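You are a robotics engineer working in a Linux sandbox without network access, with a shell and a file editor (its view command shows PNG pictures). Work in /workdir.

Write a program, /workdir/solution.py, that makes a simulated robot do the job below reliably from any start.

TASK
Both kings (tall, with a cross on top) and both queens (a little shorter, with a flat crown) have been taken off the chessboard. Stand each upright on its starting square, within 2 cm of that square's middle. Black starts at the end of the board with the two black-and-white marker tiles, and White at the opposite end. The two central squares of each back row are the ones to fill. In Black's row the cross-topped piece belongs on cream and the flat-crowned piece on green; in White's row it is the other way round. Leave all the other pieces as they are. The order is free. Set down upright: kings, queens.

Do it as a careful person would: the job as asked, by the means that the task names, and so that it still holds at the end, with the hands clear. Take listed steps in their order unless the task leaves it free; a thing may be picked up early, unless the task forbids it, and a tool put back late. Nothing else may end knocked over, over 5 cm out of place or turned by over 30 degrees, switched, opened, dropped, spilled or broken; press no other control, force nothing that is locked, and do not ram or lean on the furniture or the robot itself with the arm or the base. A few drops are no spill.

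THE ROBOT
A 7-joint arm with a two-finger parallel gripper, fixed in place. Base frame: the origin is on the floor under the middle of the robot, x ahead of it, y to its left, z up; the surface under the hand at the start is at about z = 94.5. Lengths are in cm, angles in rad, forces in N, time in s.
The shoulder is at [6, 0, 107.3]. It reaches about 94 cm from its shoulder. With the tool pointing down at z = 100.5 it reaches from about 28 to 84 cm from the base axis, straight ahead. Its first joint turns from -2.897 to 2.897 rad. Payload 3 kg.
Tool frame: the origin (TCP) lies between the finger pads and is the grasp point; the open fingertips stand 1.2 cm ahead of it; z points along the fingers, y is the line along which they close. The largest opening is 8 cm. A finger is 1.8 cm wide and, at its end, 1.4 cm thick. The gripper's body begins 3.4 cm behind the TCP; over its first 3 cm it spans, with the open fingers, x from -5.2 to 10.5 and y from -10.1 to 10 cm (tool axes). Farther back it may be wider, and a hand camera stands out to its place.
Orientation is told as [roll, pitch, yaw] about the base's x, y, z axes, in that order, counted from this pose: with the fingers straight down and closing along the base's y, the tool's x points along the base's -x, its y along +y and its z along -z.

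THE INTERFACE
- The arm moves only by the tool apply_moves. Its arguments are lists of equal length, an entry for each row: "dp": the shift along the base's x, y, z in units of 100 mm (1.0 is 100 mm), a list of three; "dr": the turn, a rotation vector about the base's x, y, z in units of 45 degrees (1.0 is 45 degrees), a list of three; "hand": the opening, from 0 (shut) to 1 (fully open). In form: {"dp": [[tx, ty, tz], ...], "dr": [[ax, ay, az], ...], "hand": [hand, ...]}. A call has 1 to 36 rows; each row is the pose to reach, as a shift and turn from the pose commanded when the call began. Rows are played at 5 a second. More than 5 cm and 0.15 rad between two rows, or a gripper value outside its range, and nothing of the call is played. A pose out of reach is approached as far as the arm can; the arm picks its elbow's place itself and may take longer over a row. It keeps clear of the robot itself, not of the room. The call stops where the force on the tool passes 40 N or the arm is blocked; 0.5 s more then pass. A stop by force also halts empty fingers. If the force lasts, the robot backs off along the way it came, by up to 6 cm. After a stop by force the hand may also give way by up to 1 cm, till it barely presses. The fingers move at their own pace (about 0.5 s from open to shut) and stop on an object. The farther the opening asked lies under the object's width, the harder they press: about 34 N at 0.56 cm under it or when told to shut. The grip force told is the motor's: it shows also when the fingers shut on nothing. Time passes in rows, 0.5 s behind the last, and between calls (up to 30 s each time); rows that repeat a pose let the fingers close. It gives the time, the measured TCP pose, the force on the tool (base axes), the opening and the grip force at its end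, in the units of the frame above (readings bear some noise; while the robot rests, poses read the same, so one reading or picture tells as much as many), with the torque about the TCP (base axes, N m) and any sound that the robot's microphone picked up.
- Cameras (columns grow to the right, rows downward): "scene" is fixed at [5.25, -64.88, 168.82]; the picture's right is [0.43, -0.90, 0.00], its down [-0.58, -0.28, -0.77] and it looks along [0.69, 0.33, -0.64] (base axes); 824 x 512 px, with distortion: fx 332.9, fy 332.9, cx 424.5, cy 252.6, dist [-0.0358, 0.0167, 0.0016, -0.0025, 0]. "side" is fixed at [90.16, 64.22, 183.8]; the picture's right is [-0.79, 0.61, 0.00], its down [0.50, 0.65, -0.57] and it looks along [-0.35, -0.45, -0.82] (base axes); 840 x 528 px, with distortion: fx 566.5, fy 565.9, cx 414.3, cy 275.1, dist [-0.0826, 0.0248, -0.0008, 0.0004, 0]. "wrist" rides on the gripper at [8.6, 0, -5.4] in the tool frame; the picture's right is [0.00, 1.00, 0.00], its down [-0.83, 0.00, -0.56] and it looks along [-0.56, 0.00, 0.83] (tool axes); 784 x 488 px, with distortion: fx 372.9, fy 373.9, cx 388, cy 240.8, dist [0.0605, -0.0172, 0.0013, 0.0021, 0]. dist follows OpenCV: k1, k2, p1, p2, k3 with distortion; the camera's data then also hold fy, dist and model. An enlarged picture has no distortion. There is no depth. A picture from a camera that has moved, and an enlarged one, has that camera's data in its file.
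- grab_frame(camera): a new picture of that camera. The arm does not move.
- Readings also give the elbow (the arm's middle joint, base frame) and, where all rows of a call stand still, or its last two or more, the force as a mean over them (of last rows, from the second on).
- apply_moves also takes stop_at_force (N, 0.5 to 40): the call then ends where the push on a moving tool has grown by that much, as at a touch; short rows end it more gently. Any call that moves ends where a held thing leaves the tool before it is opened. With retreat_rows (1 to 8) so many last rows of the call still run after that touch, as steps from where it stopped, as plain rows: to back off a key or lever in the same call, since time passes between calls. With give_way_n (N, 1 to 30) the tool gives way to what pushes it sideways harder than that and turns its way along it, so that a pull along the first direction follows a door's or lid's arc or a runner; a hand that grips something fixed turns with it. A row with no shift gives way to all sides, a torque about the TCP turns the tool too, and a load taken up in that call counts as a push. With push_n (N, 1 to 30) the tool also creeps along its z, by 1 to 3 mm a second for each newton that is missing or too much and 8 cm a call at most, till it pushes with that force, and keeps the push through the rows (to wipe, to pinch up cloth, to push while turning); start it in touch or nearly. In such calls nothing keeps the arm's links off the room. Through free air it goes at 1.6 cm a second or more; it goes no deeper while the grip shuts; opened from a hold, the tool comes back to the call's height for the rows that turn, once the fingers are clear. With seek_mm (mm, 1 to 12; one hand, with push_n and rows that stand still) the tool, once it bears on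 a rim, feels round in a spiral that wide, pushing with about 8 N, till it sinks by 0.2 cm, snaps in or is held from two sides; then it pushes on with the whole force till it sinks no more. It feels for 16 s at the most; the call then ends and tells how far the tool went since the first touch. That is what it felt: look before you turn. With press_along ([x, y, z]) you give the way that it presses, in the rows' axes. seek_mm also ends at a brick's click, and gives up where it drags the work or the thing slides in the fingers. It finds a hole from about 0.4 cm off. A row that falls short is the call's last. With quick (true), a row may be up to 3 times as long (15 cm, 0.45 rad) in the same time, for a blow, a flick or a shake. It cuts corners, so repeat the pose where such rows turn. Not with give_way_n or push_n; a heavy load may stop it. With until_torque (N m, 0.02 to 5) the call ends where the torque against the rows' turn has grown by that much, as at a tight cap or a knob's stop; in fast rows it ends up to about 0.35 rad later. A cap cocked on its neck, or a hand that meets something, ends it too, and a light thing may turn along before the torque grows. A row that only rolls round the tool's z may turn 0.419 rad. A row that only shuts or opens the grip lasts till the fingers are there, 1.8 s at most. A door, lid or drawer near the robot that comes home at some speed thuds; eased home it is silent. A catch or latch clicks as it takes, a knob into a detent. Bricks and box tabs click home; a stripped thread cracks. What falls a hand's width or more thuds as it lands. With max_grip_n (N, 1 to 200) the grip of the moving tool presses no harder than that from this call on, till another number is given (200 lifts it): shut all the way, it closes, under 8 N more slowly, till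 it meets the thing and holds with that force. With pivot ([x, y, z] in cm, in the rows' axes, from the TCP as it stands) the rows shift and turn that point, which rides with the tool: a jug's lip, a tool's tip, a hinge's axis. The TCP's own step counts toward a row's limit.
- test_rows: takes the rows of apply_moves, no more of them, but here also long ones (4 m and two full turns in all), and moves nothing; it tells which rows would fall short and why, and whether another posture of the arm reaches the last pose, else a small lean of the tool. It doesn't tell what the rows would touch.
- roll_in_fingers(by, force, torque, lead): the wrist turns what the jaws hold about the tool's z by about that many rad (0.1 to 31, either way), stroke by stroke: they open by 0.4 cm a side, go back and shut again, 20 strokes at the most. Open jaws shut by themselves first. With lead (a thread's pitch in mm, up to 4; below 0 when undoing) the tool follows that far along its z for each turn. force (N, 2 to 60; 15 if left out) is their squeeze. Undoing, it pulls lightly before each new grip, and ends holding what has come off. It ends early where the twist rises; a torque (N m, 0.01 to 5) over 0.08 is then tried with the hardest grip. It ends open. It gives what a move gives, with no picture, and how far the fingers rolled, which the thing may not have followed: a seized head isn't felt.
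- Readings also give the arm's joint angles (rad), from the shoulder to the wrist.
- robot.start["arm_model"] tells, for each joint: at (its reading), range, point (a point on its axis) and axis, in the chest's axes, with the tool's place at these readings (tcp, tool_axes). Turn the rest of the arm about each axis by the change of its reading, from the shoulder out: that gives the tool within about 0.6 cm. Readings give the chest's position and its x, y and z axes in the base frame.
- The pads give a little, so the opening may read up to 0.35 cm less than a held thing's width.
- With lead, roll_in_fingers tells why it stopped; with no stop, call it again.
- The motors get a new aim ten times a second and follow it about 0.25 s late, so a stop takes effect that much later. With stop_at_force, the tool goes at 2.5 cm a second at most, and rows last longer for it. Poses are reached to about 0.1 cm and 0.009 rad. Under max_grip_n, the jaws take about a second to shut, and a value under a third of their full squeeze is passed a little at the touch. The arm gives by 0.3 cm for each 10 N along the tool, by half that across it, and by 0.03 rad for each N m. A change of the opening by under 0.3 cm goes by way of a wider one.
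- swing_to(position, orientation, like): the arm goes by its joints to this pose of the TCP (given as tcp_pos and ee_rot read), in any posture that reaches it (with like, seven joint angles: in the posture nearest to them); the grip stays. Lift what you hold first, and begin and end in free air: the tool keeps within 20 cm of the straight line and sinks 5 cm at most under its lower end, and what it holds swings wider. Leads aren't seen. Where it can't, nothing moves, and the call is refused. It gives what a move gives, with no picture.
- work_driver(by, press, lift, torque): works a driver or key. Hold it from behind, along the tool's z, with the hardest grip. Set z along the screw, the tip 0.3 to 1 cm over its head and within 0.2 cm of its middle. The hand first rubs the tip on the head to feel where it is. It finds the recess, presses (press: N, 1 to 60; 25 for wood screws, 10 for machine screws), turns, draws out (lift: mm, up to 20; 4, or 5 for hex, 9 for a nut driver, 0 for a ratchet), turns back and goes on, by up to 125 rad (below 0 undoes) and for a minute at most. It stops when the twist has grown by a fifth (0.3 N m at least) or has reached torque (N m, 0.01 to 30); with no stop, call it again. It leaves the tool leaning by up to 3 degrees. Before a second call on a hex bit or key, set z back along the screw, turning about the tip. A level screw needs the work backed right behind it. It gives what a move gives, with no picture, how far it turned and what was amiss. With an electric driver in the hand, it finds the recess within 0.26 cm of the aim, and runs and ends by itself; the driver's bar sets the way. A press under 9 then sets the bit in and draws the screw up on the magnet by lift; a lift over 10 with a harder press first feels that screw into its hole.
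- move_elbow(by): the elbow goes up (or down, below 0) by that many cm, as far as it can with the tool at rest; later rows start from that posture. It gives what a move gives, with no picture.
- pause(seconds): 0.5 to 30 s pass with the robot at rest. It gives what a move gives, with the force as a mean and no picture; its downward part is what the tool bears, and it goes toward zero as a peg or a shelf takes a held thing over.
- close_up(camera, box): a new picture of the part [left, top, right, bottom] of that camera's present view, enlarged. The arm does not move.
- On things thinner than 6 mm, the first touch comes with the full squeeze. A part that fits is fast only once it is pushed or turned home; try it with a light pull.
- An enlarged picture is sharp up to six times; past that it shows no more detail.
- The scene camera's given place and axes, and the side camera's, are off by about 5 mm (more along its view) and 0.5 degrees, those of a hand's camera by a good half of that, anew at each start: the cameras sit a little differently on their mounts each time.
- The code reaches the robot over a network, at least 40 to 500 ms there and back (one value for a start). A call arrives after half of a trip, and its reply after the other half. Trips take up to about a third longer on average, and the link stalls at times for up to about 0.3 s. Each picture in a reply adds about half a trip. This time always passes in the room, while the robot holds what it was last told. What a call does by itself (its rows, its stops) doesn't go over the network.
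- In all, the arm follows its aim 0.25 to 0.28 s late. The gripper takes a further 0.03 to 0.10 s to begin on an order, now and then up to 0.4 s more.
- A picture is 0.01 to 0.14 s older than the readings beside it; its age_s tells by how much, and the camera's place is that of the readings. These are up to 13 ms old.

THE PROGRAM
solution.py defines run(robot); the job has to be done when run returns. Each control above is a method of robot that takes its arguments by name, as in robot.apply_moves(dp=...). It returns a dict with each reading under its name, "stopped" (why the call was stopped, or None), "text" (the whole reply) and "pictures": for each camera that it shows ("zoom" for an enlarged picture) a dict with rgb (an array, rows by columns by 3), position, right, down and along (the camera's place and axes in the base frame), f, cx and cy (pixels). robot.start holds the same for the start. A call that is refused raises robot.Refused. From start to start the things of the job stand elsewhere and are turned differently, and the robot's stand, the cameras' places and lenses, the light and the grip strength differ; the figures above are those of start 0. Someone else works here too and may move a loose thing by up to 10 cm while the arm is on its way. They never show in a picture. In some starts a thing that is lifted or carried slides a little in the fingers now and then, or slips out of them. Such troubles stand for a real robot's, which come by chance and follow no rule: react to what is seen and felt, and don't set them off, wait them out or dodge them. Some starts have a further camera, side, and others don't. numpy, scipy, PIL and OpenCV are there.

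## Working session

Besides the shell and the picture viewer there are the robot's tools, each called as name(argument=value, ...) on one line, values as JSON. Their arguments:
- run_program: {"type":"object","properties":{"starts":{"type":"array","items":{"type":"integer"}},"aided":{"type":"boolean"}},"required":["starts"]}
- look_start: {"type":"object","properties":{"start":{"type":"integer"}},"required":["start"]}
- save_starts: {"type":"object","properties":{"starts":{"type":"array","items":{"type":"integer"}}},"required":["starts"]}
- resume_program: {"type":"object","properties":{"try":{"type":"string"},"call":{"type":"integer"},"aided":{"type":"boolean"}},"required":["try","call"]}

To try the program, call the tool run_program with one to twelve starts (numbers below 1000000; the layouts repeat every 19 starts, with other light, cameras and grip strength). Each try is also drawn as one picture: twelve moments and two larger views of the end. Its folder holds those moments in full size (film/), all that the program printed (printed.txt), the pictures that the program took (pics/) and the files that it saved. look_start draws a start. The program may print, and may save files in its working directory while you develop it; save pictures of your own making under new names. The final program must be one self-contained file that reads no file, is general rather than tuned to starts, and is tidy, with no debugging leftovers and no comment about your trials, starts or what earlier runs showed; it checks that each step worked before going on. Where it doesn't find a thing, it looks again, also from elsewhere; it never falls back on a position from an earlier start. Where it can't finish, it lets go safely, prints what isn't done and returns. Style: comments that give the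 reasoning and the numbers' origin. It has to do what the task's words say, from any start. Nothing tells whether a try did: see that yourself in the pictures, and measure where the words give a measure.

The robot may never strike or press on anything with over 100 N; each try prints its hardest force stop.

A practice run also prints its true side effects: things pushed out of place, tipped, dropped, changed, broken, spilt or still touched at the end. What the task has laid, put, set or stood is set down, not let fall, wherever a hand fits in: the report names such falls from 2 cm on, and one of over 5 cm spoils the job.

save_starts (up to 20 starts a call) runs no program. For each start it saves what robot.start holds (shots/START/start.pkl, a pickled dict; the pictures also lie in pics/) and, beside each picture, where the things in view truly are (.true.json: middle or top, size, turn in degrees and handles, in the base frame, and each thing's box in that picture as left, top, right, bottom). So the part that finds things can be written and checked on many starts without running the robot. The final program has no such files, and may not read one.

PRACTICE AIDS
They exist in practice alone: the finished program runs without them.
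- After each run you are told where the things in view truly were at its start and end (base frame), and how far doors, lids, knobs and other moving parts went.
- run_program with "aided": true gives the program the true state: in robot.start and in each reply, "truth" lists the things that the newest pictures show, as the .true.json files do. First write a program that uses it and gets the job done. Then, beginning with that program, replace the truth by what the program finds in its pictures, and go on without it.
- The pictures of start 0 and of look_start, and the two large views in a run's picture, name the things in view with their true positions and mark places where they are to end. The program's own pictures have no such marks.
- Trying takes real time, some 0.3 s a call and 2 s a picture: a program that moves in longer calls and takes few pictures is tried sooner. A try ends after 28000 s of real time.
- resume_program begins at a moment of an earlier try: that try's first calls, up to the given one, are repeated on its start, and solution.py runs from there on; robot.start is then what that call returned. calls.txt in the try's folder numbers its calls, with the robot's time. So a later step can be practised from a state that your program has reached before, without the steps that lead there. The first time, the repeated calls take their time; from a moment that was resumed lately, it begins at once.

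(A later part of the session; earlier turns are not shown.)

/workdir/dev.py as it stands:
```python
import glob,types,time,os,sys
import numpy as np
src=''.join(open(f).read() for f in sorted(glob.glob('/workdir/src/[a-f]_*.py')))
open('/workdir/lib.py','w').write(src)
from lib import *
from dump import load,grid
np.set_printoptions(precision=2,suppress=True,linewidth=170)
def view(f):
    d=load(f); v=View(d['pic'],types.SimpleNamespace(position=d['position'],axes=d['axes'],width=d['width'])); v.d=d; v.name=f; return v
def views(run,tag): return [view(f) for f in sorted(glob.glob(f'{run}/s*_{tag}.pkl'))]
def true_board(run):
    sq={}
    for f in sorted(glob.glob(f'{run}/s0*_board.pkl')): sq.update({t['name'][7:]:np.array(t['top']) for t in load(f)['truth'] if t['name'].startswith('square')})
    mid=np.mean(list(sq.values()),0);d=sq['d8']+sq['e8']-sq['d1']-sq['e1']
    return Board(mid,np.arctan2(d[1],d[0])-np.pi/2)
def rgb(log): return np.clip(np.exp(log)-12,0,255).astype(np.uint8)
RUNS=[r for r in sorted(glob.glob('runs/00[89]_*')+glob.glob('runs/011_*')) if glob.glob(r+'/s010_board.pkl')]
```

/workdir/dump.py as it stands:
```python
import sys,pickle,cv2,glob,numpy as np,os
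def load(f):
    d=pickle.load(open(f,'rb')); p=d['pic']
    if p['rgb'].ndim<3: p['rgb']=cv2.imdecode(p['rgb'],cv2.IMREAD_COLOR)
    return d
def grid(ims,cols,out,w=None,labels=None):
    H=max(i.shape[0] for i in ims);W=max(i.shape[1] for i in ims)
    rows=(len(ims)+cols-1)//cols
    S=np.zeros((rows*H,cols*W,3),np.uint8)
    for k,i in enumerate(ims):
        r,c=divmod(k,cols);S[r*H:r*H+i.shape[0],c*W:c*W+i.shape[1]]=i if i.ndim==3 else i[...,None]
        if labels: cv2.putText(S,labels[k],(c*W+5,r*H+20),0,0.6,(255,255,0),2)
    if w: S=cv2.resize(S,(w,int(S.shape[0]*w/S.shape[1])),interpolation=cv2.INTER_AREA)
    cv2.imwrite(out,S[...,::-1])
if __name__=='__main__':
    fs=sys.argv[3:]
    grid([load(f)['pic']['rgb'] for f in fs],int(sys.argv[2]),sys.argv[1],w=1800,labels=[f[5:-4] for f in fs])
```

```bash
cd /workdir && cat runs/037_start1905/printed.txt; grep -n "" runs/037_start1905/calls.txt | wc -l; ls runs/037_start1905 runs/037_start1905/pics | head -30; cat t13.py; cat lib.py
```

```text
Setback: a swing ended early (the held thing left the tool; the commanded pose is now the measured one).
Setback: a move ended early (stopped in row 11: the held thing left the tool; the commanded pose is now the measured one).
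Not done: the black king wasn't found.
620
runs/037_start1905:
calls.txt
film
film.png
pics
printed.txt
solution.py

runs/037_start1905/pics:
000_scene.json
000_scene.png
000_side.json
000_side.png
000_wrist.json
000_wrist.png
003_wrist.json
003_wrist.png
006_wrist.json
006_wrist.png
008_wrist.json
008_wrist.png
010_wrist.json
010_wrist.png
013_wrist.json
013_wrist.png
015_wrist.json
015_wrist.png
017_wrist.json
017_wrist.png
020_wrist.json
from layouts import *
ROWS='xxx..x.x xxx..xxx .....xx. ...xx... ..x..... ...x.... xx..xxxx xxx..xxx'.split()
EMPTY=frozenset((f,r) for r in range(8) for f in range(8) if ROWS[r][f]=='.')
def setup(n):
    T,sq,b=layout(n); b.empty=EMPTY
    P=[t for t in T if t['name'] in('chess king','chess queen')]
    names=[('black','king'),('black','queen'),('white','king'),('white','queen')]
    assert [t['name'][6:] for t in P]==[k for c,k in names]
    return b,[Piece(c,k,np.array([*t['centre'][:2],94.5])) for (c,k),t in zip(names,P)]
class Flat:
    edges=None
    def sample(s,im,p): return np.zeros(p.shape[:-1]+(2,)),np.ones(p.shape[:-1],bool)
if __name__=='__main__':
  for n in map(int,sys.argv[1:]):
    b,pieces=setup(n); stands=[p.foot for p in pieces]; t0=time.time(); out=[]
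    tg={p:Ways(replace(p,foot=b.home(p)),b) for p in pieces}
    for it in range(9):
        todo=[p for p in pieces if np.linalg.norm(p.foot-b.home(p))>1]
        if not todo: break
        src={p:Ways(p,b) for p in todo}
        p=choose_order(src,tg,pieces,b)[0]; others=[o for o in pieces if o is not p]
        plan=choose_transfer(p,src[p].best(others),tg[p].best(others),others,b,*free_spots(p,others,b,stands,[Flat()]))
        if not plan: out.append('NO PLAN '+p.name); break
        g,take,put=plan; t=g.foot
        out.append(f"{p.colour[0]}{p.kind[0].upper()} {reach(p.foot):.0f}>{reach(t):.0f}{'' if t[2]>96 else 's' if put else 'hop%.0f'%np.linalg.norm(t-p.foot)} h{take.grip[0]} l{take.grip[1]:.0f} {take.worth:.1f}/{(put or take).worth:.1f}")
        p.foot=t
    print(n,f'{time.time()-t0:.0f}s',' | '.join(out))
"""Stand both kings and both queens on their starting squares.

The hand camera finds the board and the loose pieces, a model of the whole arm picks grips and
an order that touch nothing else, and every piece is looked at before it is taken, while it is
held and after it is let go.  Lengths are in cm, in the base frame; angles are in rad unless a
name or a comment says degrees.
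"""
import functools
import itertools
from dataclasses import dataclass, field, replace

import cv2
import numpy as np
from scipy.optimize import least_squares
from scipy.spatial.transform import Rotation

UP = np.array([0.0, 0.0, 1.0])

# ---------------------------------------------------------------------------------------------
# The chess set (sizes measured in close pictures)
# ---------------------------------------------------------------------------------------------
TABLE_Z = 94.5          # from the robot's description; the board's measured height refines it
BOARD_RISE = 3.6        # playing surface above the table
SQUARE = 3.92           # pitch of the squares
FRAME = 18.2            # from the board's middle to the outside of its red frame

# Turned outlines as (height, radius).  The king's cross counts as its upright bar only.
PROFILE = {
    "king": np.array([(0, 1.5), (0.2, 1.6), (0.4, 1.56), (0.45, 1.42), (0.7, 1.4), (0.76, 1.17),
                      (2, 0.87), (3.5, 0.59), (5, 0.49), (6, 0.54), (6.25, 0.77), (6.38, 0.86),
                      (6.55, 0.77), (6.75, 0.6), (7.3, 0.78), (7.72, 0.9), (8.1, 0.73),
                      (8.4, 0.22), (9.6, 0.2)]),
    "queen": np.array([(0, 1.5), (0.2, 1.6), (0.4, 1.56), (0.45, 1.42), (0.7, 1.4), (0.76, 1.17),
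                       (2, 0.84), (3.5, 0.54), (5, 0.44), (6.3, 0.48), (6.7, 0.67), (6.82, 0.73),
                       (6.95, 0.7), (7.1, 0.66), (7.52, 0.84), (8.3, 1.11), (8.45, 1.06),
                       (8.6, 0.8)]),
}
# Balls (height, radius) that wrap a piece, for keeping clear of it.  "other" wraps any of the
# smaller pieces: the bishop is the tallest (7.9), and no head but a knight's is over 2 wide.
WRAP = {
    "king": [(0.6, 1.65), (2.2, 1.1), (3.6, 0.9), (5, 0.9), (6.4, 1.0), (7.7, 1.0), (9.05, 0.75)],
    "queen": [(0.6, 1.65), (2.2, 1.1), (3.6, 0.9), (5, 0.9), (6.4, 0.9), (7.9, 1.25)],
    "other": [(0.6, 1.55), (2.6, 1.3), (4.2, 1.2), (5.6, 1.2), (6.8, 1.15)],
}
LYING_DIP = 0.08        # a lying piece rests on foot and head, so its axis slopes down


def unit(v):
    return v / np.maximum(np.linalg.norm(v, axis=-1, keepdims=True), 1e-9)


def heading(angle):
    """Level unit vector(s) at this angle from the base's x."""
    angle = np.asarray(angle, float)
    return np.stack([np.cos(angle), np.sin(angle), np.zeros_like(angle)], -1)


def turn(rotvec):
    return Rotation.from_rotvec(rotvec).as_matrix()


def box_distance(points, middle, half):
    """Distance of points from an axis-parallel box, negative inside."""
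    out = np.abs(points - middle) - half
    return np.linalg.norm(np.maximum(out, 0), axis=-1) + np.minimum(out.max(-1), 0)


@dataclass(eq=False)
class Piece:
    colour: str
    kind: str
    foot: np.ndarray = None                                  # middle of its underside
    axis: np.ndarray = field(default_factory=UP.copy)        # from the foot to the top
    score: float = 0.0                                       # how well pictures bear it out

    @property
    def name(self):
        return f"{self.colour} {self.kind}"

    @property
    def standing(self):
        return self.axis[2] > 0.9

    def point(self, height):
        return self.foot + height * self.axis

    def overlaps(self, other):
        """Whether both are one and the same: two middles can't be nearer than a foot is wide."""
        return np.linalg.norm((self.point(4) - other.point(4))[:2]) < 2.5

    def balls(self):
        return np.array([(*self.point(h), r) for h, r in WRAP[self.kind]])


@dataclass(eq=False)
class Board:
    """Its y axis runs from White's end to Black's, its x axis along the rows."""
    middle: np.ndarray
    yaw: float
    green: int = 0          # (file + row) % 2 of the green squares, both counted from 0
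    empty: frozenset = frozenset()      # squares that were seen to be bare

    @property
    def axes(self):
        return turn(self.yaw * UP)

    @property
    def table_z(self):
        return self.middle[2] - BOARD_RISE

    def to_base(self, x, y):
        x, y = np.broadcast_arrays(x, y)
        return self.middle + np.stack([x, y, np.zeros(x.shape)], -1) @ self.axes.T

    def to_board(self, points):
        return (points - self.middle) @ self.axes

    def square(self, file, row):
        return self.to_base((file - 3.5) * SQUARE, (row - 3.5) * SQUARE)

    def home(self, piece):
        """White's king and Black's queen belong on green, the other two on cream."""
        row = 0 if piece.colour == "white" else 7
        on_green = (piece.colour == "white") == (piece.kind == "king")
        file = next(f for f in (3, 4) if ((f + row) % 2 == self.green) == on_green)
        return self.square(file, row)

    def distance(self, points):
        """Distance from the board's slab, taken to reach down to the table."""
        return box_distance(self.to_board(points), -2 * UP, np.array([FRAME, FRAME, 2.2]))

    def balls(self):
        """The other pieces: every square counts as taken unless it was seen bare."""
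        free = self.empty | {(3, 0), (4, 0), (3, 7), (4, 7)}
        return np.vstack([Piece("", "other", self.square(*at)).balls()
                          for at in itertools.product(range(8), repeat=2) if at not in free])


# ---------------------------------------------------------------------------------------------
# The arm's shape and reach
# ---------------------------------------------------------------------------------------------
SHOULDER = np.array([6.0, 0.0, 107.3])
TOOL_DOWN = np.diag([-1.0, 1.0, -1.0])      # the tool's axes when its orientation reads zero
# Per joint: offset, length, twist (modified Denavit-Hartenberg), then the sign and the zero of
# its reading.  They reproduce the points and axes in robot.start["arm_model"].
LINKS = [(0, 0, 0, 1, 0), (0, 0, -np.pi / 2, 1, 0), (0, 31.6, np.pi / 2, 1, 0),
         (8.25, 0, np.pi / 2, -1, 0), (-8.25, 38.4, -np.pi / 2, 1, 0),
         (0, 0, np.pi / 2, -1, np.pi), (8.8, 20.7, np.pi / 2, 1, np.pi)]
# The joints' ranges, less about 0.15 because the arm's own posture strays from the planned one.
# The shoulder leans back only as far as near grips need; the elbow ends where the arm is straight.
JOINT_MIN = np.array([-2.7, -1.0, -2.7, 0.47, -2.7, -0.42, -3.5])
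JOINT_MAX = np.array([2.7, 1.6, 2.7, 2.88, 2.7, 2.97, 1.9])
# Balls (link, x, y, z, radius) around the links from the upper arm to the wrist, and boxes
# (middle, half size; tool axes) around the hand, fitted to the robot's outline in pictures.
ARM_BALLS = np.array([
    (1, 0, -13, 0, 6), (1, 0, -18, 0, 6), (2, 0, 0, -10, 6), (2, 2, 1.5, -6, 5.8),
    (2, 5, 3.5, -3, 5.8), (2, 8.25, 6, 0, 5.6), (2, 8.25, 2, 0, 5.6), (3, 0, 0, 2, 5.6),
    (3, 0, 0, 6, 5.6), (3, -4, 3, 3.5, 5.8), (3, -8.25, 6.5, 1, 5.8), (3, -8.25, 11, 0, 6),
    (4, 0, 0, -22, 6), (4, 0, 4, -18, 5.2), (4, 0, 2.5, -13, 5.2), (4, 0, 7.5, -13, 4),
    (4, 0, 4, -6.5, 5.2), (4, 0, 8.5, -7, 4), (4, 0, 8, 0, 5), (4, 0, 4, 0, 5.4),
    (5, 0, 0, 1, 5.2), (5, 4.4, 0, 0, 5.2), (5, 8.8, 3.5, 0, 5), (5, 8.8, -1.5, 0, 5),
    (6, 0, 0, -13.2, 4.8), (6, 0, -6.4, -12.2, 3.4)])
HAND_BOXES = np.array([
    [(0, 0, -5), (2.2, 10.2, 1.6)], [(0, 0, -8.7), (3.2, 10.4, 2.3)],       # body
    [(-3.6, 0, -5.9), (1.6, 1.6, 2.5)],                                     # block on its back
    [(8.8, 0, -5.9), (2.0, 1.6, 2.1)], [(5.5, 0, -8), (2.5, 0.7, 3)]])      # camera and bracket
ARM_DOUBT = 0.5         # the links' places are less sure than the hand's
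CORNERS = np.array(list(itertools.product((-1, 1), repeat=3)))


def hand_boxes(opening):
    """The hand's boxes with those of both pads and both fingers."""
    y = opening / 2
    fingers = [box for s in (-1, 1) for box in ([(0, s * (y + 0.7), 0.2), (0.9, 0.7, 1.0)],
                                                [(0, s * (y + 1.6), -2.1), (1.05, 1.0, 1.3)])]
    return np.concatenate([HAND_BOXES, fingers])


def link_frames(joints):
    """The seven links' frames (n, 7, 4, 4) for n postures; the last one is the tool's."""
    joints = np.atleast_2d(joints)
    frame = np.tile(np.eye(4), (len(joints), 1, 1))
    frame[:, :3, 3] = SHOULDER
    frames = []
    for (offset, length, twist, sign, zero), reading in zip(LINKS, joints.T):
        c, s = np.cos(sign * reading + zero), np.sin(sign * reading + zero)
        ct, st = np.cos(twist), np.sin(twist)
        step = np.zeros_like(frame)
        step[:, 0, 0], step[:, 0, 1] = c, -s
        step[:, 1, 0], step[:, 1, 1] = s * ct, c * ct
        step[:, 2, 0], step[:, 2, 1] = s * st, c * st
        step[:, 1:3, 2] = -st, ct
        step[:, :, 3] = offset, -length * st, length * ct, 1
        frame = frame @ step
        frames.append(frame)
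    return np.stack(frames, 1)


def bearing(points):
    """Direction of points as seen from the shoulder."""
    return np.arctan2(points[..., 1] - SHOULDER[1], points[..., 0] - SHOULDER[0])


def reach(points):
    return np.linalg.norm((points - SHOULDER)[..., :2], axis=-1)


def tool_axes(facing, lean):
    """The tool with its camera on the side `facing` and its fingertips swung up towards that
    side by `lean`.  The fingers always close along a level line, so they don't twist a piece."""
    facing, lean = np.broadcast_arrays(np.asarray(facing, float), np.asarray(lean, float))
    c, s = np.cos(lean)[..., None], np.sin(lean)[..., None]
    x, z = c * heading(facing) + s * UP, s * heading(facing) - c * UP
    return np.stack([x, np.cross(z, x), z], -1)


def solve_arm(positions, axes):
    """Postures for n tool poses with the elbow straight up (joint 3 at zero), and for each
    whether it exists.  Damped least squares, begun from a half-stretched arm."""
    positions, axes = np.reshape(positions, (-1, 3)), np.reshape(axes, (-1, 3, 3))
    joints = np.tile([0.0, 0.3, 0, 1.5, 0, 1.2, 0], (len(positions), 1))
    joints[:, 0] = bearing(positions)
    roll = joints[:, 0] - np.arctan2(axes[:, 1, 1], axes[:, 0, 1]) + np.pi / 2
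    low = (JOINT_MIN[6] + JOINT_MAX[6]) / 2 - np.pi
    joints[:, 6] = (roll - low) % (2 * np.pi) + low
    signs = np.array([link[3] for link in LINKS]) * [1, 1, 0, 1, 1, 1, 1]
    found = np.zeros(len(joints), bool)
    for _ in range(40):
        left = np.flatnonzero(~found)
        if not len(left):
            break
        frames = link_frames(joints[left])
        tcp, spin = frames[:, 6, :3, 3], frames[:, :, :3, 2] * signs[:, None]
        twist = Rotation.from_matrix(axes[left] @ frames[:, 6, :3, :3].transpose(0, 2, 1))
        # 30 cm of shift weigh as much as one radian.
        error = np.hstack([(positions[left] - tcp) / 30, twist.as_rotvec()])
        found[left] = np.linalg.norm(error, axis=1) < 0.001
        slope = np.concatenate([np.cross(spin, tcp[:, None] - frames[:, :, :3, 3]) / 30, spin], 2)
        normal = slope.transpose(0, 2, 1) @ slope + 2e-4 * np.eye(6)
        step = (slope @ np.linalg.solve(normal, error[..., None]))[..., 0]
        step *= np.minimum(1, 0.3 / (np.abs(step).max(1, keepdims=True) + 1e-9))
        joints[left] = np.clip(joints[left] + step, JOINT_MIN, JOINT_MAX)
    return joints, found & (joints[:, 1] >= farthest_back(joints[:, 0]))


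def farthest_back(first_joint):
    """How far the shoulder may lean back.  A mast stands behind the robot on its left, so the
    elbow has less room when the arm points to the front right."""
    return np.where((first_joint > -1.4) & (first_joint < -0.45), -0.82, JOINT_MIN[1])


def arm_centres(frames):
    links = frames[:, ARM_BALLS[:, 0].astype(int)]
    return (links[..., :3, :3] @ ARM_BALLS[:, 1:4, None])[..., 0] + links[..., :3, 3]


def body_points(joints, opening):
    """Per posture, points on the hand and in the arm, and how far the robot reaches round each."""
    frames, boxes = link_frames(joints), hand_boxes(opening)
    # Points along each box's long (y) edges, since an edge may meet the board between corners.
    edges = np.vstack([CORNERS * [1, t, 1] for t in (1, 0.6, 0.2)])
    local = (boxes[:, None, 0] + boxes[:, None, 1] * edges).reshape(-1, 3)
    hand = local @ frames[:, 6, :3, :3].transpose(0, 2, 1) + frames[:, 6, None, :3, 3]
    return (np.concatenate([hand, arm_centres(frames)], 1),
            np.r_[np.zeros(len(local)), ARM_BALLS[:, 4] + ARM_DOUBT])


def lowest(joints):
    """Per posture, the height above the table of the robot's lowest part.  Within 30 cm of the
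< truncated lines 331-1152 >
...surveys, self.survey_views = 0, []
        self.pieces = {}            # by name: the pieces, as they were last seen
        self.lost = {}              # by name: those that were no longer there
        self.stands = []            # where pieces were found standing on the table
        self.targets = {}           # by name: the ways to the pieces' squares
        self.failed = []            # ways that ended in a setback
        self.may_hop = True         # till a hop meets something that the pictures didn't show
        self.way = None             # the way that the hand has gone down, if any
        self.held = None            # the held piece, in the tool's axes
        self.origin = None          # where its foot was, and the way there

    def missing(self):
        return [name for name in ROYALS if name not in self.pieces]

    def at_home(self, piece):
        return piece.standing and np.linalg.norm(piece.foot - self.board.home(piece)) < NEAR_ENOUGH

    def note(self, piece):
        self.pieces[piece.name] = piece
        self.lost.pop(piece.name, None)

    def lose(self, piece):
        self.pieces.pop(piece.name, None)
        self.lost[piece.name] = piece

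    # ----- Looking ---------------------------------------------------------------------------
    def picture(self):
        view = View(self.robot.grab_frame(camera="wrist")["pictures"]["wrist"], self.arm)
        view.remount(self.mount)
        return view

    def look(self, *wish):
        """A list with the view that comes nearest to the wish; empty if there is no such pose."""
        pose = choose_look(*wish)
        if pose is None:
            return []
        self.arm.travel(*pose)
        return [self.picture()]

    def look_at(self, piece, earlier):
        """A further view.  A standing piece shows its outline from the side, a lying one from
        above."""
        others = [p for p in self.pieces.values() if not piece.overlaps(p)]
        balls = np.vstack([self.board.balls()] + [p.balls() for p in others])
        targets = piece.point(np.array([[1.0], [3.5], [6.0], [8.0]]))
        return self.look(targets, 70 * len(earlier), 48 if piece.standing else 70, 31, balls, earlier)

    def survey(self):
        """Views of all the table within reach, from high above."""
        arm, views = self.arm, []
        turned = SURVEY_TURNS[self.surveys % len(SURVEY_TURNS)]
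        angles = np.radians(np.array([-54, -18, 18, 54]) + turned)
        self.surveys += 1
        for radius, height, side, lean in SURVEY_RINGS:
            for angle in angles if bearing(arm.position) < 0 else angles[::-1]:
                position = np.r_[(SHOULDER + radius * heading(angle))[:2], height]
                arm.travel(position, tool_axes(angle + np.radians(side), np.radians(lean)))
                views.append(self.picture())
        self.survey_views = views
        return list(views)

    def find_board(self):
        """Measures the board and returns the views taken for that."""
        views = self.survey()
        board = locate_board(views)
        if board is None:
            raise Setback("the board isn't in sight")
        # Three close views from different sides, so that each bare square shows in one of them.
        for side, rise, distance in ((0, 62, 36), (-90, 75, 34), (180, 95, 34)):
            views += self.look([board.middle], side, rise, distance)
        fitted = measure_board(views, board)
        board = fitted and read_board(views, fitted[0])
        if board is None:
            raise Setback("the board's squares or marker tiles couldn't be made out")
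        for piece in list(self.pieces.values()):
            if self.at_home(piece):     # if the board has been moved, what stood on it went along
                self.note(replace(piece, foot=board.home(piece)))
        self.board, self.board_sure, self.mount, self.targets = board, True, fitted[1], {}
        return views

    def examine(self, guess):
        """Looks at a guess from two sides and notes the piece, if it is one.  Real pieces score
        0.57 or more; seams and grooves stay under 0.45 upright and under 0.58 lying."""
        views = self.look_at(guess, [])
        if not views or (piece := identify(guess, views)).score < 0.35:
            return
        views += self.look_at(piece, views)
        piece = identify(piece, views)
        twin = replace(piece, kind="king" if piece.kind == "queen" else "queen")
        if not piece.standing and twin.name in self.lost and piece.name not in self.lost:
            piece = fit_resting(twin, views)    # lying, the two kinds look much alike
        rival = self.pieces.get(piece.name)
        if piece.score > max(0.5 if piece.standing else 0.58, rival.score if rival else 0):
            self.note(piece)
            if piece.standing:
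                self.stands.append(piece.foot)

    def search(self, views):
        """Examines what the views suggest while pieces are missing, standing ones first."""
        for scan in (scan_standing, scan_lying):
            if not views or not self.missing():
                return
            for guess in scan(views, self.board):
                if self.missing() and not any(guess.overlaps(p) for p in self.pieces.values()):
                    self.examine(guess)

    def find_pieces(self, views):
        """A lost piece is sought round its last place first, then all over the table."""
        for piece, side in itertools.product(list(self.lost.values()), (0, 120, 240)):
            views += self.look([piece.foot], side, 62, 40)
        self.search(views)
        for _ in range(2):
            if self.missing() and self.surveys < len(SURVEY_TURNS):
                self.search(self.survey())

    def confirm(self, piece):
        """Checks that the piece is where it is thought to be, and notes where exactly.  A bare
        square among other pieces may score 0.47 in one view, but not 0.42 in several."""
        views = []
        for needed in (0.52, 0.42, 0.42):
            views += self.look_at(piece, views)
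            if views and (seen := fit_resting(piece, views)).score > needed:
                self.note(seen)
                return True
        self.lose(piece)
        return False

    # ----- Handling --------------------------------------------------------------------------
    def take(self, piece, way):
        """Goes down to the piece and closes the fingers on it."""
        arm = self.arm
        arm.travel(way.path[0], way.axes)
        self.way, arm.opening = way, way.opening
        arm.must_move(way.path[1:2], way.axes)
        # Someone may have moved it meanwhile.  From here it scores 0.56 or more, its empty place
        # 0.32 at the most, and it is located to 0.3 cm.
        seen = fit_resting(piece, [self.picture()])
        shift = (seen.point(way.grip[0]) - piece.point(way.grip[0])) * [1, 1, 0]
        if seen.score < 0.42 or np.linalg.norm(shift) > 1.0:
            raise Setback(f"the {piece.name} isn't where it was seen")
        self.way = way = way.shifted(shift)
        touched = arm.move(way.path[1:], step=1.0, stop_at_force=4)
        if np.linalg.norm(arm.position - way.path[3]) > 0.7:
            raise Setback(f"the hand didn't get to the {piece.name} ({touched})")
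        arm.settle(arm.position + 0.2 * UP if touched else way.path[3])
        arm.set_fingers(0)
        if not arm.holding:
            raise Setback(f"the fingers missed the {piece.name}")
        # The fingers bring the piece to the middle between them.
        height, lean = way.grip[0], np.radians(way.grip[1])
        gripped = (seen.point(height) - arm.position) @ arm.axes * [1, 0, 1]
        axis = np.array([np.sin(lean), 0, -np.cos(lean)])
        self.held = replace(seen, foot=gripped - height * axis, axis=axis)
        self.origin = seen.foot, way

    def check_hold(self):
        if not self.arm.holding:
            raise Setback(f"the {self.held.name} slipped out")

    def hop(self, target):
        """Carries the piece just taken low over the table, and leaves it at the target."""
        arm, above = self.arm, self.way.path[2]
        shift = (target - self.origin[0]) * [1, 1, 0]
        stopped = arm.move([above, above + shift], step=1.0, stop_at_force=4)
        self.way = self.way.shifted((arm.aim[0] - above) * [1, 1, 0])
        self.check_hold()
        if stopped:
            self.may_hop = False
            raise Setback(f"the {self.held.name} met something ({stopped})")
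        self.set_down()

    def put(self, target, way):
        """Carries the held piece over all others, and leaves it with its foot at the target."""
        arm = self.arm
        self.rise()
        self.check_hold()
        arm.travel(way.path[0], way.axes)
        self.check_hold()
        view = self.picture()
        if self.board_sure and self.board.distance(target) < 0:
            self.board_sure = board_in_place(view, self.board)
            if not self.board_sure:
                raise Setback("the board isn't where it was seen")
        held = replace(self.held, foot=arm.position + arm.axes @ self.held.foot,
                       axis=arm.axes @ self.held.axis)
        seen = fit_held(held, view, arm)
        end = target - way.axes @ self.held.foot
        # If the piece hangs askew, its foot and the fingers share the error, since both have to
        # pass between the neighbours.  How far it has slid down is left to the touch.
        if seen.score > 0.45:
            end -= (seen.foot - held.foot) * [0.5, 0.5, 0]
        self.way = way = way.shifted(end - way.path[3])
        arm.settle(way.path[0])
        self.set_down(arm.move(way.path[1:3], way.axes, step=1.5, stop_at_force=4))

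    def set_down(self, stopped=None):
        """Lowers the held piece the last bit, unless that has been `stopped` already, and leaves
        it.  A stop comes 0.25 s late; at 0.4 cm/s that adds 3 N, too little to tip the piece."""
        arm, end = self.arm, self.way.path[3]
        stopped = stopped or arm.move([end - 1.2 * UP], step=0.08, stop_at_force=2)
        self.check_hold()
        # A piece that has slid in the fingers touches early, but by less than 2 cm.
        if not stopped or "force" not in stopped or np.linalg.norm(arm.position - end) > 2:
            raise Setback(f"the {self.held.name} didn't come to rest ({stopped})")
        self.release()

    def release(self):
        self.arm.set_fingers(self.way.opening if self.way else OPENING)
        self.held = None
        self.rise()

    def rise(self):
        """Leaves by the way that the hand came down, if it did, up to carrying height."""
        if self.way:
            path = self.way.path[::-1]
            above = path[path[:, 2] > self.arm.position[2] + 0.5]
            if len(above):
                self.arm.must_move(above, step=1.5)
            self.way = None

    def recover(self):
        """After a setback: puts back what is held and brings the hand up into free air."""
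        arm, board = self.arm, self.board
        if self.held and arm.holding:
            self.put(*self.origin)
        elif self.held:
            # It has slipped out, and may stand under the hand.
            foot = np.r_[arm.position[:2], board.table_z]
            foot += BOARD_RISE * UP * (board.distance(foot) < 0)
            piece = replace(self.held, foot=foot, axis=UP)
            self.lose(piece)
            self.release()
            self.confirm(piece)
        elif self.way:
            self.release()

    def let_go(self):
        """The last resort: lowers what is held where it is till it touches, and leaves it."""
        arm, top = self.arm, self.arm.position
        arm.move([np.r_[top[:2], TABLE_Z]], step=0.3, stop_at_force=3)
        arm.set_fingers(OPENING)
        arm.move([top + 6 * UP])

    # ----- The whole -------------------------------------------------------------------------
    def plan(self):
        """The next piece, as it is and as it is to rest, and the ways to take and to put it."""
        board = self.board
        # A lost piece may still be there unseen, so its place is kept clear of too.
        pieces = [*self.pieces.values(), *self.lost.values()]
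        sources = {p: Ways(p, board) for p in self.pieces.values() if not self.at_home(p)}
        for piece in sources:
            if piece.name not in self.targets:
                placed = replace(piece, foot=board.home(piece), axis=UP)
                self.targets[piece.name] = Ways(placed, board)
        targets = {p: self.targets[p.name] for p in sources}
        for piece in choose_order(sources, targets, pieces, board):
            others = [p for p in pieces if p is not piece]
            takes, puts = (ways[piece].best(others, self.failed) for ways in (sources, targets))
            spots, clutter = free_spots(piece, others, board, self.stands, self.survey_views)
            spots = [(spot, hop and self.may_hop) for spot, hop in spots]
            plan = choose_transfer(piece, takes, puts, others, board, spots, clutter)
            if plan:
                return piece, *plan
        return None

    def step(self):
        """Looks, and moves one piece.  Returns whether another round is called for."""
        views = [] if self.board_sure else self.find_board()
        for piece in list(self.pieces.values()):
            if not self.at_home(piece):
                self.confirm(piece)
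        self.find_pieces(views)
        plan = self.plan()
        if plan is None:
            # The last look: a piece may have been disturbed after it was set down.
            placed = [p for p in self.pieces.values() if self.at_home(p)]
            return not all([self.confirm(p) and self.at_home(self.pieces[p.name]) for p in placed])
        piece, goal, take, put = plan
        try:
            self.take(piece, take)
            if put:
                self.put(goal.foot, put)
            else:
                self.hop(goal.foot)
        except Setback:
            self.failed += [take, put] if self.held and put else [take]
            raise
        self.note(goal)
        if self.at_home(goal):
            self.confirm(goal)
        return True

    def work(self):
        arm = self.arm
        # 130 is well above all things; the first swing begins from there.
        arm.move([np.r_[arm.position[:2], max(arm.position[2], 130)]], step=4)
        for round_ in range(ROUNDS + 1):
            try:
                self.recover()
                if round_ == ROUNDS or not self.step():
                    break
            except Setback as setback:
                print(f"Setback: {setback}.")
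        if arm.holding:
            self.let_go()
        for name in ROYALS:
            if name not in self.pieces:
                print(f"Not done: the {name} wasn't found.")
            elif not self.at_home(self.pieces[name]):
                print(f"Not done: the {name} isn't on its square.")


def run(robot):
    Job(robot).work()
```

```bash
cd /workdir && ls runs/037_start1902/film runs/037_start1905/film | head -40; cat layouts.py | head -20; ls runs/037_start1902/pics | sed -n '130,160p' | tr '\n' ' '
```

```text
runs/037_start1902/film:
00_0s.png
01_28s.png
02_72s.png
03_99s.png
04_131s.png
05_169s.png
06_232s.png
07_291s.png
08_369s.png
09_461s.png
10_572s.png
11_699s.png

runs/037_start1905/film:
00_0s.png
01_39s.png
02_94s.png
03_144s.png
04_204s.png
05_286s.png
06_462s.png
07_639s.png
08_832s.png
09_980s.png
10_1150s.png
11_1332s.png
from dev import *
import json,pickle
def truth(n):
    T={}
    for f in glob.glob(f'shots/{n}/pics/*.true.json'):
        d=json.load(open(f)); d=d if isinstance(d,list) else d.get('things',d)
        for t in d: T[t['name'],tuple(t.get('centre',t.get('top',[])))]=t
    return list(T.values())
def layout(n):
    T=truth(n)
    sq={t['name'][7:]:np.array(t['top']) for t in T if t['name'].startswith('square')}
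    mid=np.mean(list(sq.values()),0);d=sq['d8']+sq['e8']-sq['d1']-sq['e1']
    board=Board(mid,np.arctan2(d[1],d[0])-np.pi/2)
    return T,sq,board
if __name__=='__main__':
  occ=set()
  for run in RUNS[:6]:
    b=true_board(run); o=set()
    for f in glob.glob(run+'/s0*_board.pkl'):
        for t in load(f)['truth']:
234_wrist.png 237_wrist.json 237_wrist.png 239_wrist.json 239_wrist.png 243_wrist.json 243_wrist.png 246_wrist.json 246_wrist.png 248_wrist.json 248_wrist.png 250_wrist.json 250_wrist.png 252_wrist.json 252_wrist.png 254_wrist.json 254_wrist.png 257_wrist.json 257_wrist.png 260_wrist.json 260_wrist.png 262_wrist.json 262_wrist.png 264_wrist.json 264_wrist.png 266_wrist.json 266_wrist.png 268_wrist.json 268_wrist.png 270_wrist.json 270_wrist.png 
```

View /workdir/runs/037_start1902/pics/159_wrist.png

```text
The path /workdir/runs/037_start1902/pics/159_wrist.png does not exist. Please provide a valid path.
```

```bash
cd /workdir && ls runs/037_start1902/pics | grep png | tr '\n' ' ' | sed 's/_wrist.png//g'; echo; ls runs/037_start1905/pics | grep png | tr '\n' ' ' | sed 's/_wrist.png//g'; cat dev.py | head -40; cat sheet.py
```

```text
000_scene.png 000_side.png 000 004 007 009 011 014 016 019 021 024 026 029 032 035 037 040 044 047 050 053 056 059 061 064 069 078 086 089 093 096 100 107 114 118 120 126 138 140 143 150 158 161 166 178 181 190 192 195 197 199 201 204 207 210 212 216 219 221 223 226 229 232 234 237 239 243 246 248 250 252 254 257 260 262 264 266 268 270 272 274 276 279 281 285 287 291 293 295 297 299 301 304 306 308 310 312 314 316 318 322 324 326 328 330 332 334 336 338 340 343 345 349 351 353 357 361 364 368 370 372 374 377 380 382 384 387 389 391 
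000_scene.png 000_side.png 000 003 006 008 010 013 015 017 020 023 025 028 030 034 037 041 044 046 049 051 055 058 060 063 067 075 082 085 087 090 094 103 110 112 115 121 129 131 134 136 138 140 143 146 148 152 161 163 165 168 170 172 174 178 181 183 185 188 190 192 194 196 198 201 203 205 207 209 211 213 216 218 220 222 225 227 229 231 234 236 238 241 243 246 249 252 254 256 258 261 265 267 270 272 274 276 278 280 283 285 287 289 291 293 304 306 308 310 312 315 317 319 321 323 325 327 330 333 336 338 340 342 345 347 351 362 364 366 368 371 375 377 379 381 383 385 387 389 391 393 396 398 400 402 404 406 408 410 412 414 417 419 421 424 427 431 433 435 438 440 442 445 447 449 451 453 455 457 459 461 463 465 468 471 473 476 480 484 486 489 491 493 495 497 499 501 503 505 510 516 523 525 527 529 532 534 537 539 541 543 545 547 549 551 553 555 557 559 562 564 566 568 570 572 574 579 584 586 588 590 593 595 597 599 601 603 605 607 609 611 613 615 618 620 622 624 627 629 631 633 635 637 639 641 645 647 649 651 653 656 658 660 662 664 666 668 670 672 674 676 678 680 import glob,types,time,os,sys
import numpy as np
src=''.join(open(f).read() for f in sorted(glob.glob('/workdir/src/[a-f]_*.py')))
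open('/workdir/lib.py','w').write(src)
from lib import *
from dump import load,grid
np.set_printoptions(precision=2,suppress=True,linewidth=170)
def view(f):
    d=load(f); v=View(d['pic'],types.SimpleNamespace(position=d['position'],axes=d['axes'],width=d['width'])); v.d=d; v.name=f; return v
def views(run,tag): return [view(f) for f in sorted(glob.glob(f'{run}/s*_{tag}.pkl'))]
def true_board(run):
    sq={}
    for f in sorted(glob.glob(f'{run}/s0*_board.pkl')): sq.update({t['name'][7:]:np.array(t['top']) for t in load(f)['truth'] if t['name'].startswith('square')})
    mid=np.mean(list(sq.values()),0);d=sq['d8']+sq['e8']-sq['d1']-sq['e1']
    return Board(mid,np.arctan2(d[1],d[0])-np.pi/2)
def rgb(log): return np.clip(np.exp(log)-12,0,255).astype(np.uint8)
RUNS=[r for r in sorted(glob.glob('runs/00[89]_*')+glob.glob('runs/011_*')) if glob.glob(r+'/s010_board.pkl')]
import sys,cv2,numpy as np
def sheet(files,out,cols,w=None):
    ims=[cv2.imread(f) for f in files]
    H=max(i.shape[0] for i in ims);W=max(i.shape[1] for i in ims)
    rows=(len(ims)+cols-1)//cols
    S=np.zeros((rows*H,cols*W,3),np.uint8)
    for k,(i,f) in enumerate(zip(ims,files)):
        r,c=divmod(k,cols);S[r*H:r*H+i.shape[0],c*W:c*W+i.shape[1]]=i
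        cv2.putText(S,f[-34:],(c*W+5,r*H+20),0,0.6,(0,255,255),2)
    if w: S=cv2.resize(S,(w,int(S.shape[0]*w/S.shape[1])),interpolation=cv2.INTER_AREA)
    cv2.imwrite(out,S)
if __name__=='__main__':
    sheet(sys.argv[3:],sys.argv[1],int(sys.argv[2]))
```

View /workdir/runs/037_start1902/film.png

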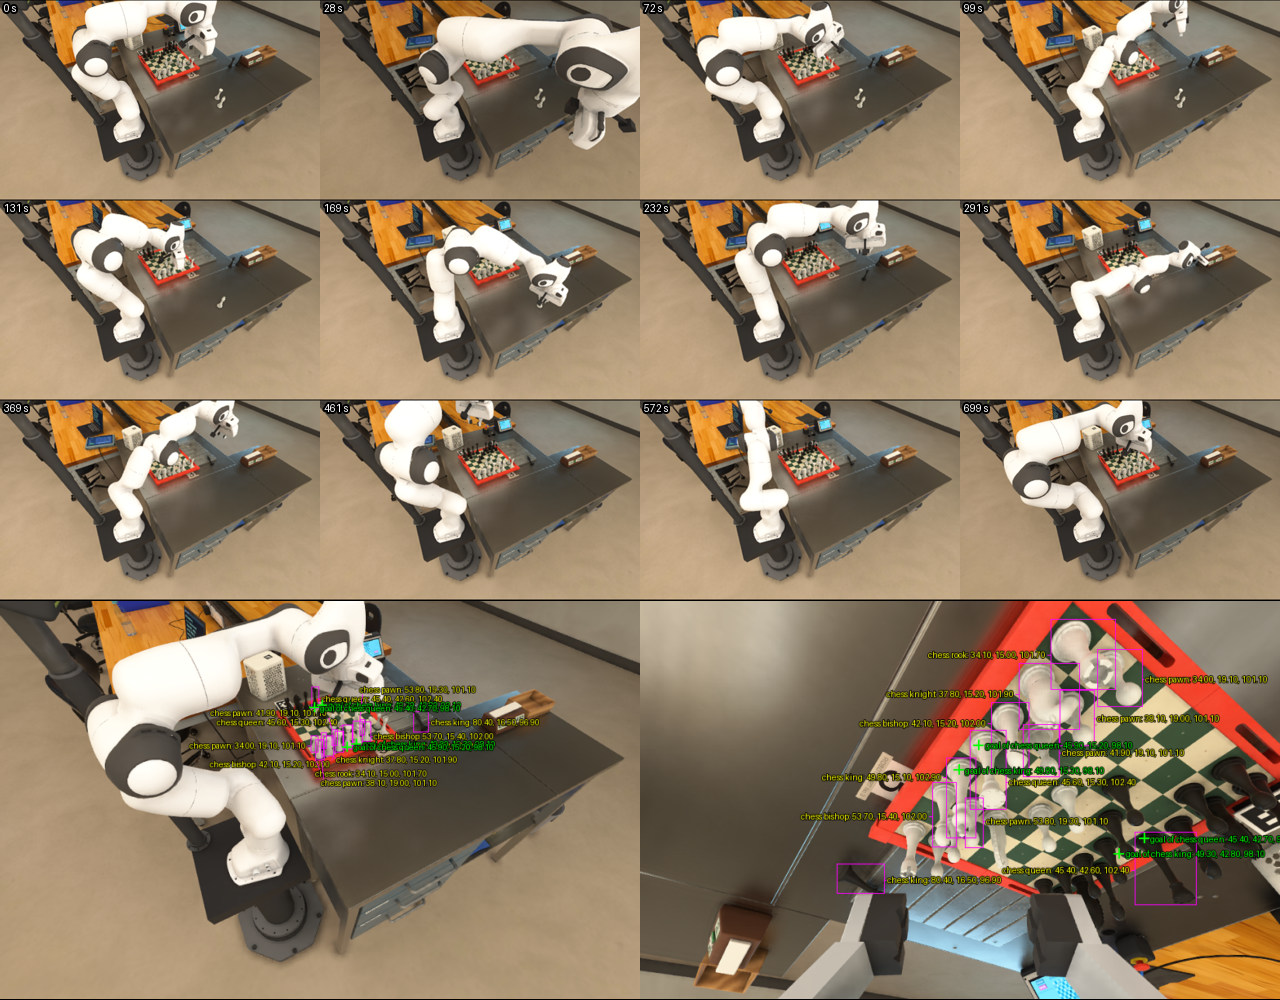

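```bash
cd /workdir && (python3 t13.py 0 1 2 3 4 5 6 7 8 9 > /tmp/a.txt & python3 t13.py 10 11 12 13 14 15 16 17 18 > /tmp/b.txt; wait; cat /tmp/a.txt /tmp/b.txt)
```

```text
0 10s wQ 48>60 h6.8 l0 1.6/1.5 | wK 38>63 h6.7 l0 1.6/1.5 | bK 59>78 h6.7 l-10 1.5/-0.5 | bQ 80>72hop9 h6.8 l-20 1.4/1.4 | bQ 72>75 h6.8 l10 1.5/0.8
1 17s wQ 28>36hop9 h6.8 l10 1.5/1.5 | wQ 36>53 h6.8 l0 1.6/1.5 | wK 62>56 h6.7 l0 1.6/1.5 | bK 90>60s h6.7 l40 1.1/1.2 | bK 60>72 h6.7 l0 1.6/0.6 | bQ 73>70 h6.8 l0 1.6/1.3
2 10s wQ 58>43 h6.8 l0 1.6/1.5 | wK 57>46 h6.7 l0 1.6/1.5 | bQ 87>72hop15 h6.8 l25 1.3/1.3 | bQ 72>58 h6.8 l0 1.6/1.5 | bK 94>72hop22 h6.7 l55 0.7/0.7 | bK 72>61 h6.7 l0 1.6/0.5
3 7s wQ 33>45 h6.8 l0 1.6/1.5 | bK 70>65 h6.7 l0 1.6/0.6 | wK 60>49 h6.7 l0 1.6/1.5 | bQ 64>62 h6.8 l0 1.6/1.3
4 7s wQ 33>64 h6.8 l0 1.6/1.5 | bK 84>77 h6.7 l-20 1.2/-0.5 | wK 38>68 h6.7 l0 1.6/1.5 | bQ 88>72hop16 h6.8 l30 1.2/1.2 | bQ 72>73 h6.8 l0 1.6/1.2
5 7s wQ 37>62 h6.8 l0 1.6/1.5 | wK 41>66 h6.7 l0 1.6/1.5 | bK 82>77 h6.7 l20 1.3/-0.7 | bQ 83>72hop12 h6.8 l25 1.2/1.2 | bQ 72>74 h6.8 l0 1.6/1.2
6 14s wQ 49>53 h6.8 l0 1.6/1.5 | bK 80>68hop12 h6.7 l20 1.3/1.3 | wK 77>72hop6 h6.7 l10 1.4/1.4 | wK 72>57 h6.7 l0 1.6/1.5 | bQ 86>72hop19 h6.8 l25 1.2/1.2 | bQ 72>64 h6.8 l0 1.6/1.5 | bK 68>67 h6.7 l0 1.6/0.5
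7 11s wQ 25>44hop21 h6.8 l-20 1.2/1.2 | wQ 44>52 h6.8 l0 1.6/1.5 | wK 35>55 h6.7 l0 1.6/1.5 | bK 91>60hop31 h6.7 l40 0.6/0.6 | bK 60>72 h6.7 l0 1.6/0.6 | bQ 69>69 h6.8 l0 1.6/1.3
8 13s wQ 52>53 h6.8 l0 1.6/1.5 | wK 70>57 h6.7 l0 1.6/1.5 | bQ 89>44s h6.8 l35 1.1/1.2 | bQ 44>66 h6.8 l0 1.6/1.5 | bK 82>72hop10 h6.7 l-20 1.4/1.4 | bK 72>70 h6.7 l0 1.6/0.3
9 8s wQ 53>46 h6.8 l0 1.5/1.5 | bQ 47>61 h6.8 l0 1.6/1.5 | wK 50>50 h6.7 l0 1.6/1.5 | bK 86>72hop14 h6.7 l25 1.3/1.3 | bK 72>63 h6.7 l0 1.6/0.5
10 8s wQ 43>47 h6.8 l0 1.6/1.5 | wK 56>50 h6.7 l0 1.6/1.5 | bQ 73>61 h6.8 l0 1.6/1.5 | bK 69>64 h6.7 l0 1.6/0.5
11 8s wQ 48>67 h6.8 l0 1.6/1.5 | bK 72>83 h6.7 l25 0.4/-0.8 | bQ 76>79 h6.8 l20 1.4/0.1 | wK 78>72hop6 h6.7 l-10 1.5/1.5 | wK 72>71 h6.7 l0 1.6/1.5
12 9s wQ 32>53 h6.8 l0 1.6/1.5 | wK 52>57 h6.7 l0 1.6/1.5 | bK 86>72hop14 h6.7 l30 1.2/1.2 | bK 72>73 h6.7 l0 1.6/0.6 | bQ 69>70 h6.8 l0 1.6/1.3
13 7s wK 69>74 h6.7 l10 1.5/0.8 | wQ 46>71 h6.8 l0 1.6/1.3 | bK 92>72hop21 h6.7 l55 0.9/0.9 | bK 72>87 h7.2 l40 0.4/-1.7 | bQ 48>84 h6.8 l30 1.3/-0.4
14 12s wQ 36>48 h6.8 l0 1.6/1.5 | wK 63>52 h6.7 l0 1.6/1.5 | bQ 85>68s h6.8 l25 1.2/1.3 | bQ 68>62 h6.8 l0 1.6/1.5 | bK 76>72hop6 h6.7 l-10 1.5/1.5 | bK 72>65 h6.7 l0 1.6/0.4
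15 8s bK 71>69 h6.7 l0 1.6/0.6 | bQ 67>73 h6.8 l0 1.5/1.2 | wQ 88>72hop19 h6.8 l35 1.1/1.1 | wQ 72>79 h6.8 l20 1.3/0.3 | wK 70>75 h6.7 l10 1.5/0.7
16 8s wQ 43>42 h6.8 l0 1.6/1.5 | wK 56>46 h6.7 l0 1.6/1.5 | bK 62>60 h6.7 l0 1.6/0.6 | bQ 74>68hop6 h6.8 l-10 1.5/1.5 | bQ 68>58 h6.8 l0 1.6/1.3
17 9s wQ 44>51 h6.8 l0 1.6/1.5 | wK 52>55 h6.7 l0 1.6/1.5 | bQ 80>72hop8 h6.8 l-20 1.4/1.4 | bQ 72>65 h6.8 l0 1.6/1.5 | bK 84>72hop12 h6.7 l-20 1.4/1.4 | bK 72>68 h6.7 l0 1.6/0.3
18 7s wQ 36>63 h6.8 l0 1.6/1.5 | wK 64>66 h6.7 l0 1.6/1.5 | bK 85>82 h6.7 l-20 1.3/-0.6 | bQ 90>72hop18 h6.8 l35 1.2/1.2 | bQ 72>79 h6.8 l20 1.4/0.1
```

```bash
cd /workdir && cat src/x_watch.py | head -40; for r in runs/038_start1905 runs/038_start3; do echo $r; grep -vE "examine|confirm|survey|board" $r/log.txt | cut -c1-200 | head -34; done
```

```text
# Holds each piece just above the table, moves it to and fro, and logs how it sits in the fingers.
CASES=[(0,12),(0,30),(0,12),(0,30)]
def run(real):
    robot=Spy(real); arm=Arm(robot)
    arm.move([np.r_[arm.position[:2],130]],step=4)
    def true(i): return robot.royals()[i]
    def piece(i):
        t=true(i)
        return None if t['tilt']>10 or abs(t['centre'][2]-99)>1 else Piece('',t['name'][6:],np.r_[t['centre'][:2],94.5])
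    sq=[t for t in robot.truth if t['name'].startswith('square')]
    board=Board(np.mean([t['top'] for t in sq],0),np.radians(sq[0]['yaw']))
    def st(i): t=true(i); return np.r_[(t['centre']-arm.position)@arm.axes,t['tilt']/10,arm.width*5]
    for lean,F in CASES:
      for i in range(4):
        p=piece(i)
        if p is None: continue
        others=[q for j in range(4) if j!=i and (q:=piece(j))]
        ways=Ways(p,board,[(GRIP_HEIGHTS[p.kind][0],lean)]).best(others)
        if not ways: continue
        way=max(ways.values(),key=lambda w:w.worth); globals()['GRIP_FORCE']=F
        out=[f"{p.kind} l{lean} F{F}"]
        try:
            arm.travel(way.path[0],way.axes); arm.opening=4.0
            arm.must_move(way.path[1:],way.axes); arm.settle(way.path[3]); arm.set_fingers(0)
            old=st(i); t0=robot.last['time']; out.append(f"w{arm.width}")
            for k in range(24):
                stop=arm._play((way.path[3]+(4+6*(1-np.cos(k*np.pi/4))/2)*UP)[None] if k else (way.path[3]+3*UP)[None],way.axes[None])
                new=st(i)
                if np.abs(new-old).max()>0.27: out.append(f"{robot.last['time']-t0:.1f}s d{r1((new-old)[:3])} t{true(i)['tilt']} w{arm.width}"); old=new
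                if stop or not arm.holding: out.append('OUT'); break
            else: arm.move([way.path[3]+3*UP],step=1.5); arm.move([way.path[3]-1.2*UP],step=0.2,stop_at_force=3)
            arm.set_fingers(4); arm.move([way.path[1],way.path[0]],step=2)
        except Setback as s: out.append('SETBACK')
        log('TRIAL',' | '.join(out))
runs/038_start1905
TRIAL king l0 F12 | w1.68
TRIAL queen l0 F12 | w1.43
TRIAL king l0 F30 | w1.6
TRIAL queen l0 F30 | w1.43 | 1.0s d[-0.0, -0.1, -0.0] t0 w1.51 | 1.9s d[0.1, 0.1, 0.0] t0 w1.43
TRIAL king l0 F12 | w1.66
TRIAL queen l0 F12 | w1.39 | 0.9s d[0.0, -0.0, 0.0] t0 w1.53 | 1.9s d[-0.0, -0.0, 0.1] t0 w1.47
TRIAL king l0 F30 | w1.59
TRIAL queen l0 F30 | w1.39
runs/038_start3
TRIAL king l0 F12 | w1.66 | 12.5s d[0.1, -0.0, 0.1] t3 w1.68 | 13.8s d[-0.1, -0.1, -0.1] t6 w1.68
TRIAL queen l0 F12 | w1.49
TRIAL king l0 F12 | w1.67
TRIAL queen l0 F12 | w1.46
TRIAL king l0 F30 | w1.59 | 7.6s d[-0.0, -0.0, 0.3] t0 w1.71 | 8.4s d[-0.0, -0.0, -0.1] t0 w1.64
TRIAL queen l0 F30 | w1.42
TRIAL king l0 F30 | w1.62
TRIAL queen l0 F30 | w1.36
TRIAL king l0 F12 | w1.65 | 2.6s d[-0.0, 0.1, -0.0] t5 w1.7
TRIAL queen l0 F12 | w1.43
TRIAL king l0 F12 | w1.67 | 8.9s d[0.1, -0.0, 0.4] t1 w1.73 | 10.3s d[0.4, 0.0, -0.1] t0 w1.64
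TRIAL queen l0 F12 | w1.44
TRIAL king l0 F30 | w1.62
TRIAL queen l0 F30 | w1.34
TRIAL king l0 F30 | w1.62
TRIAL queen l0 F30 | w1.37
```

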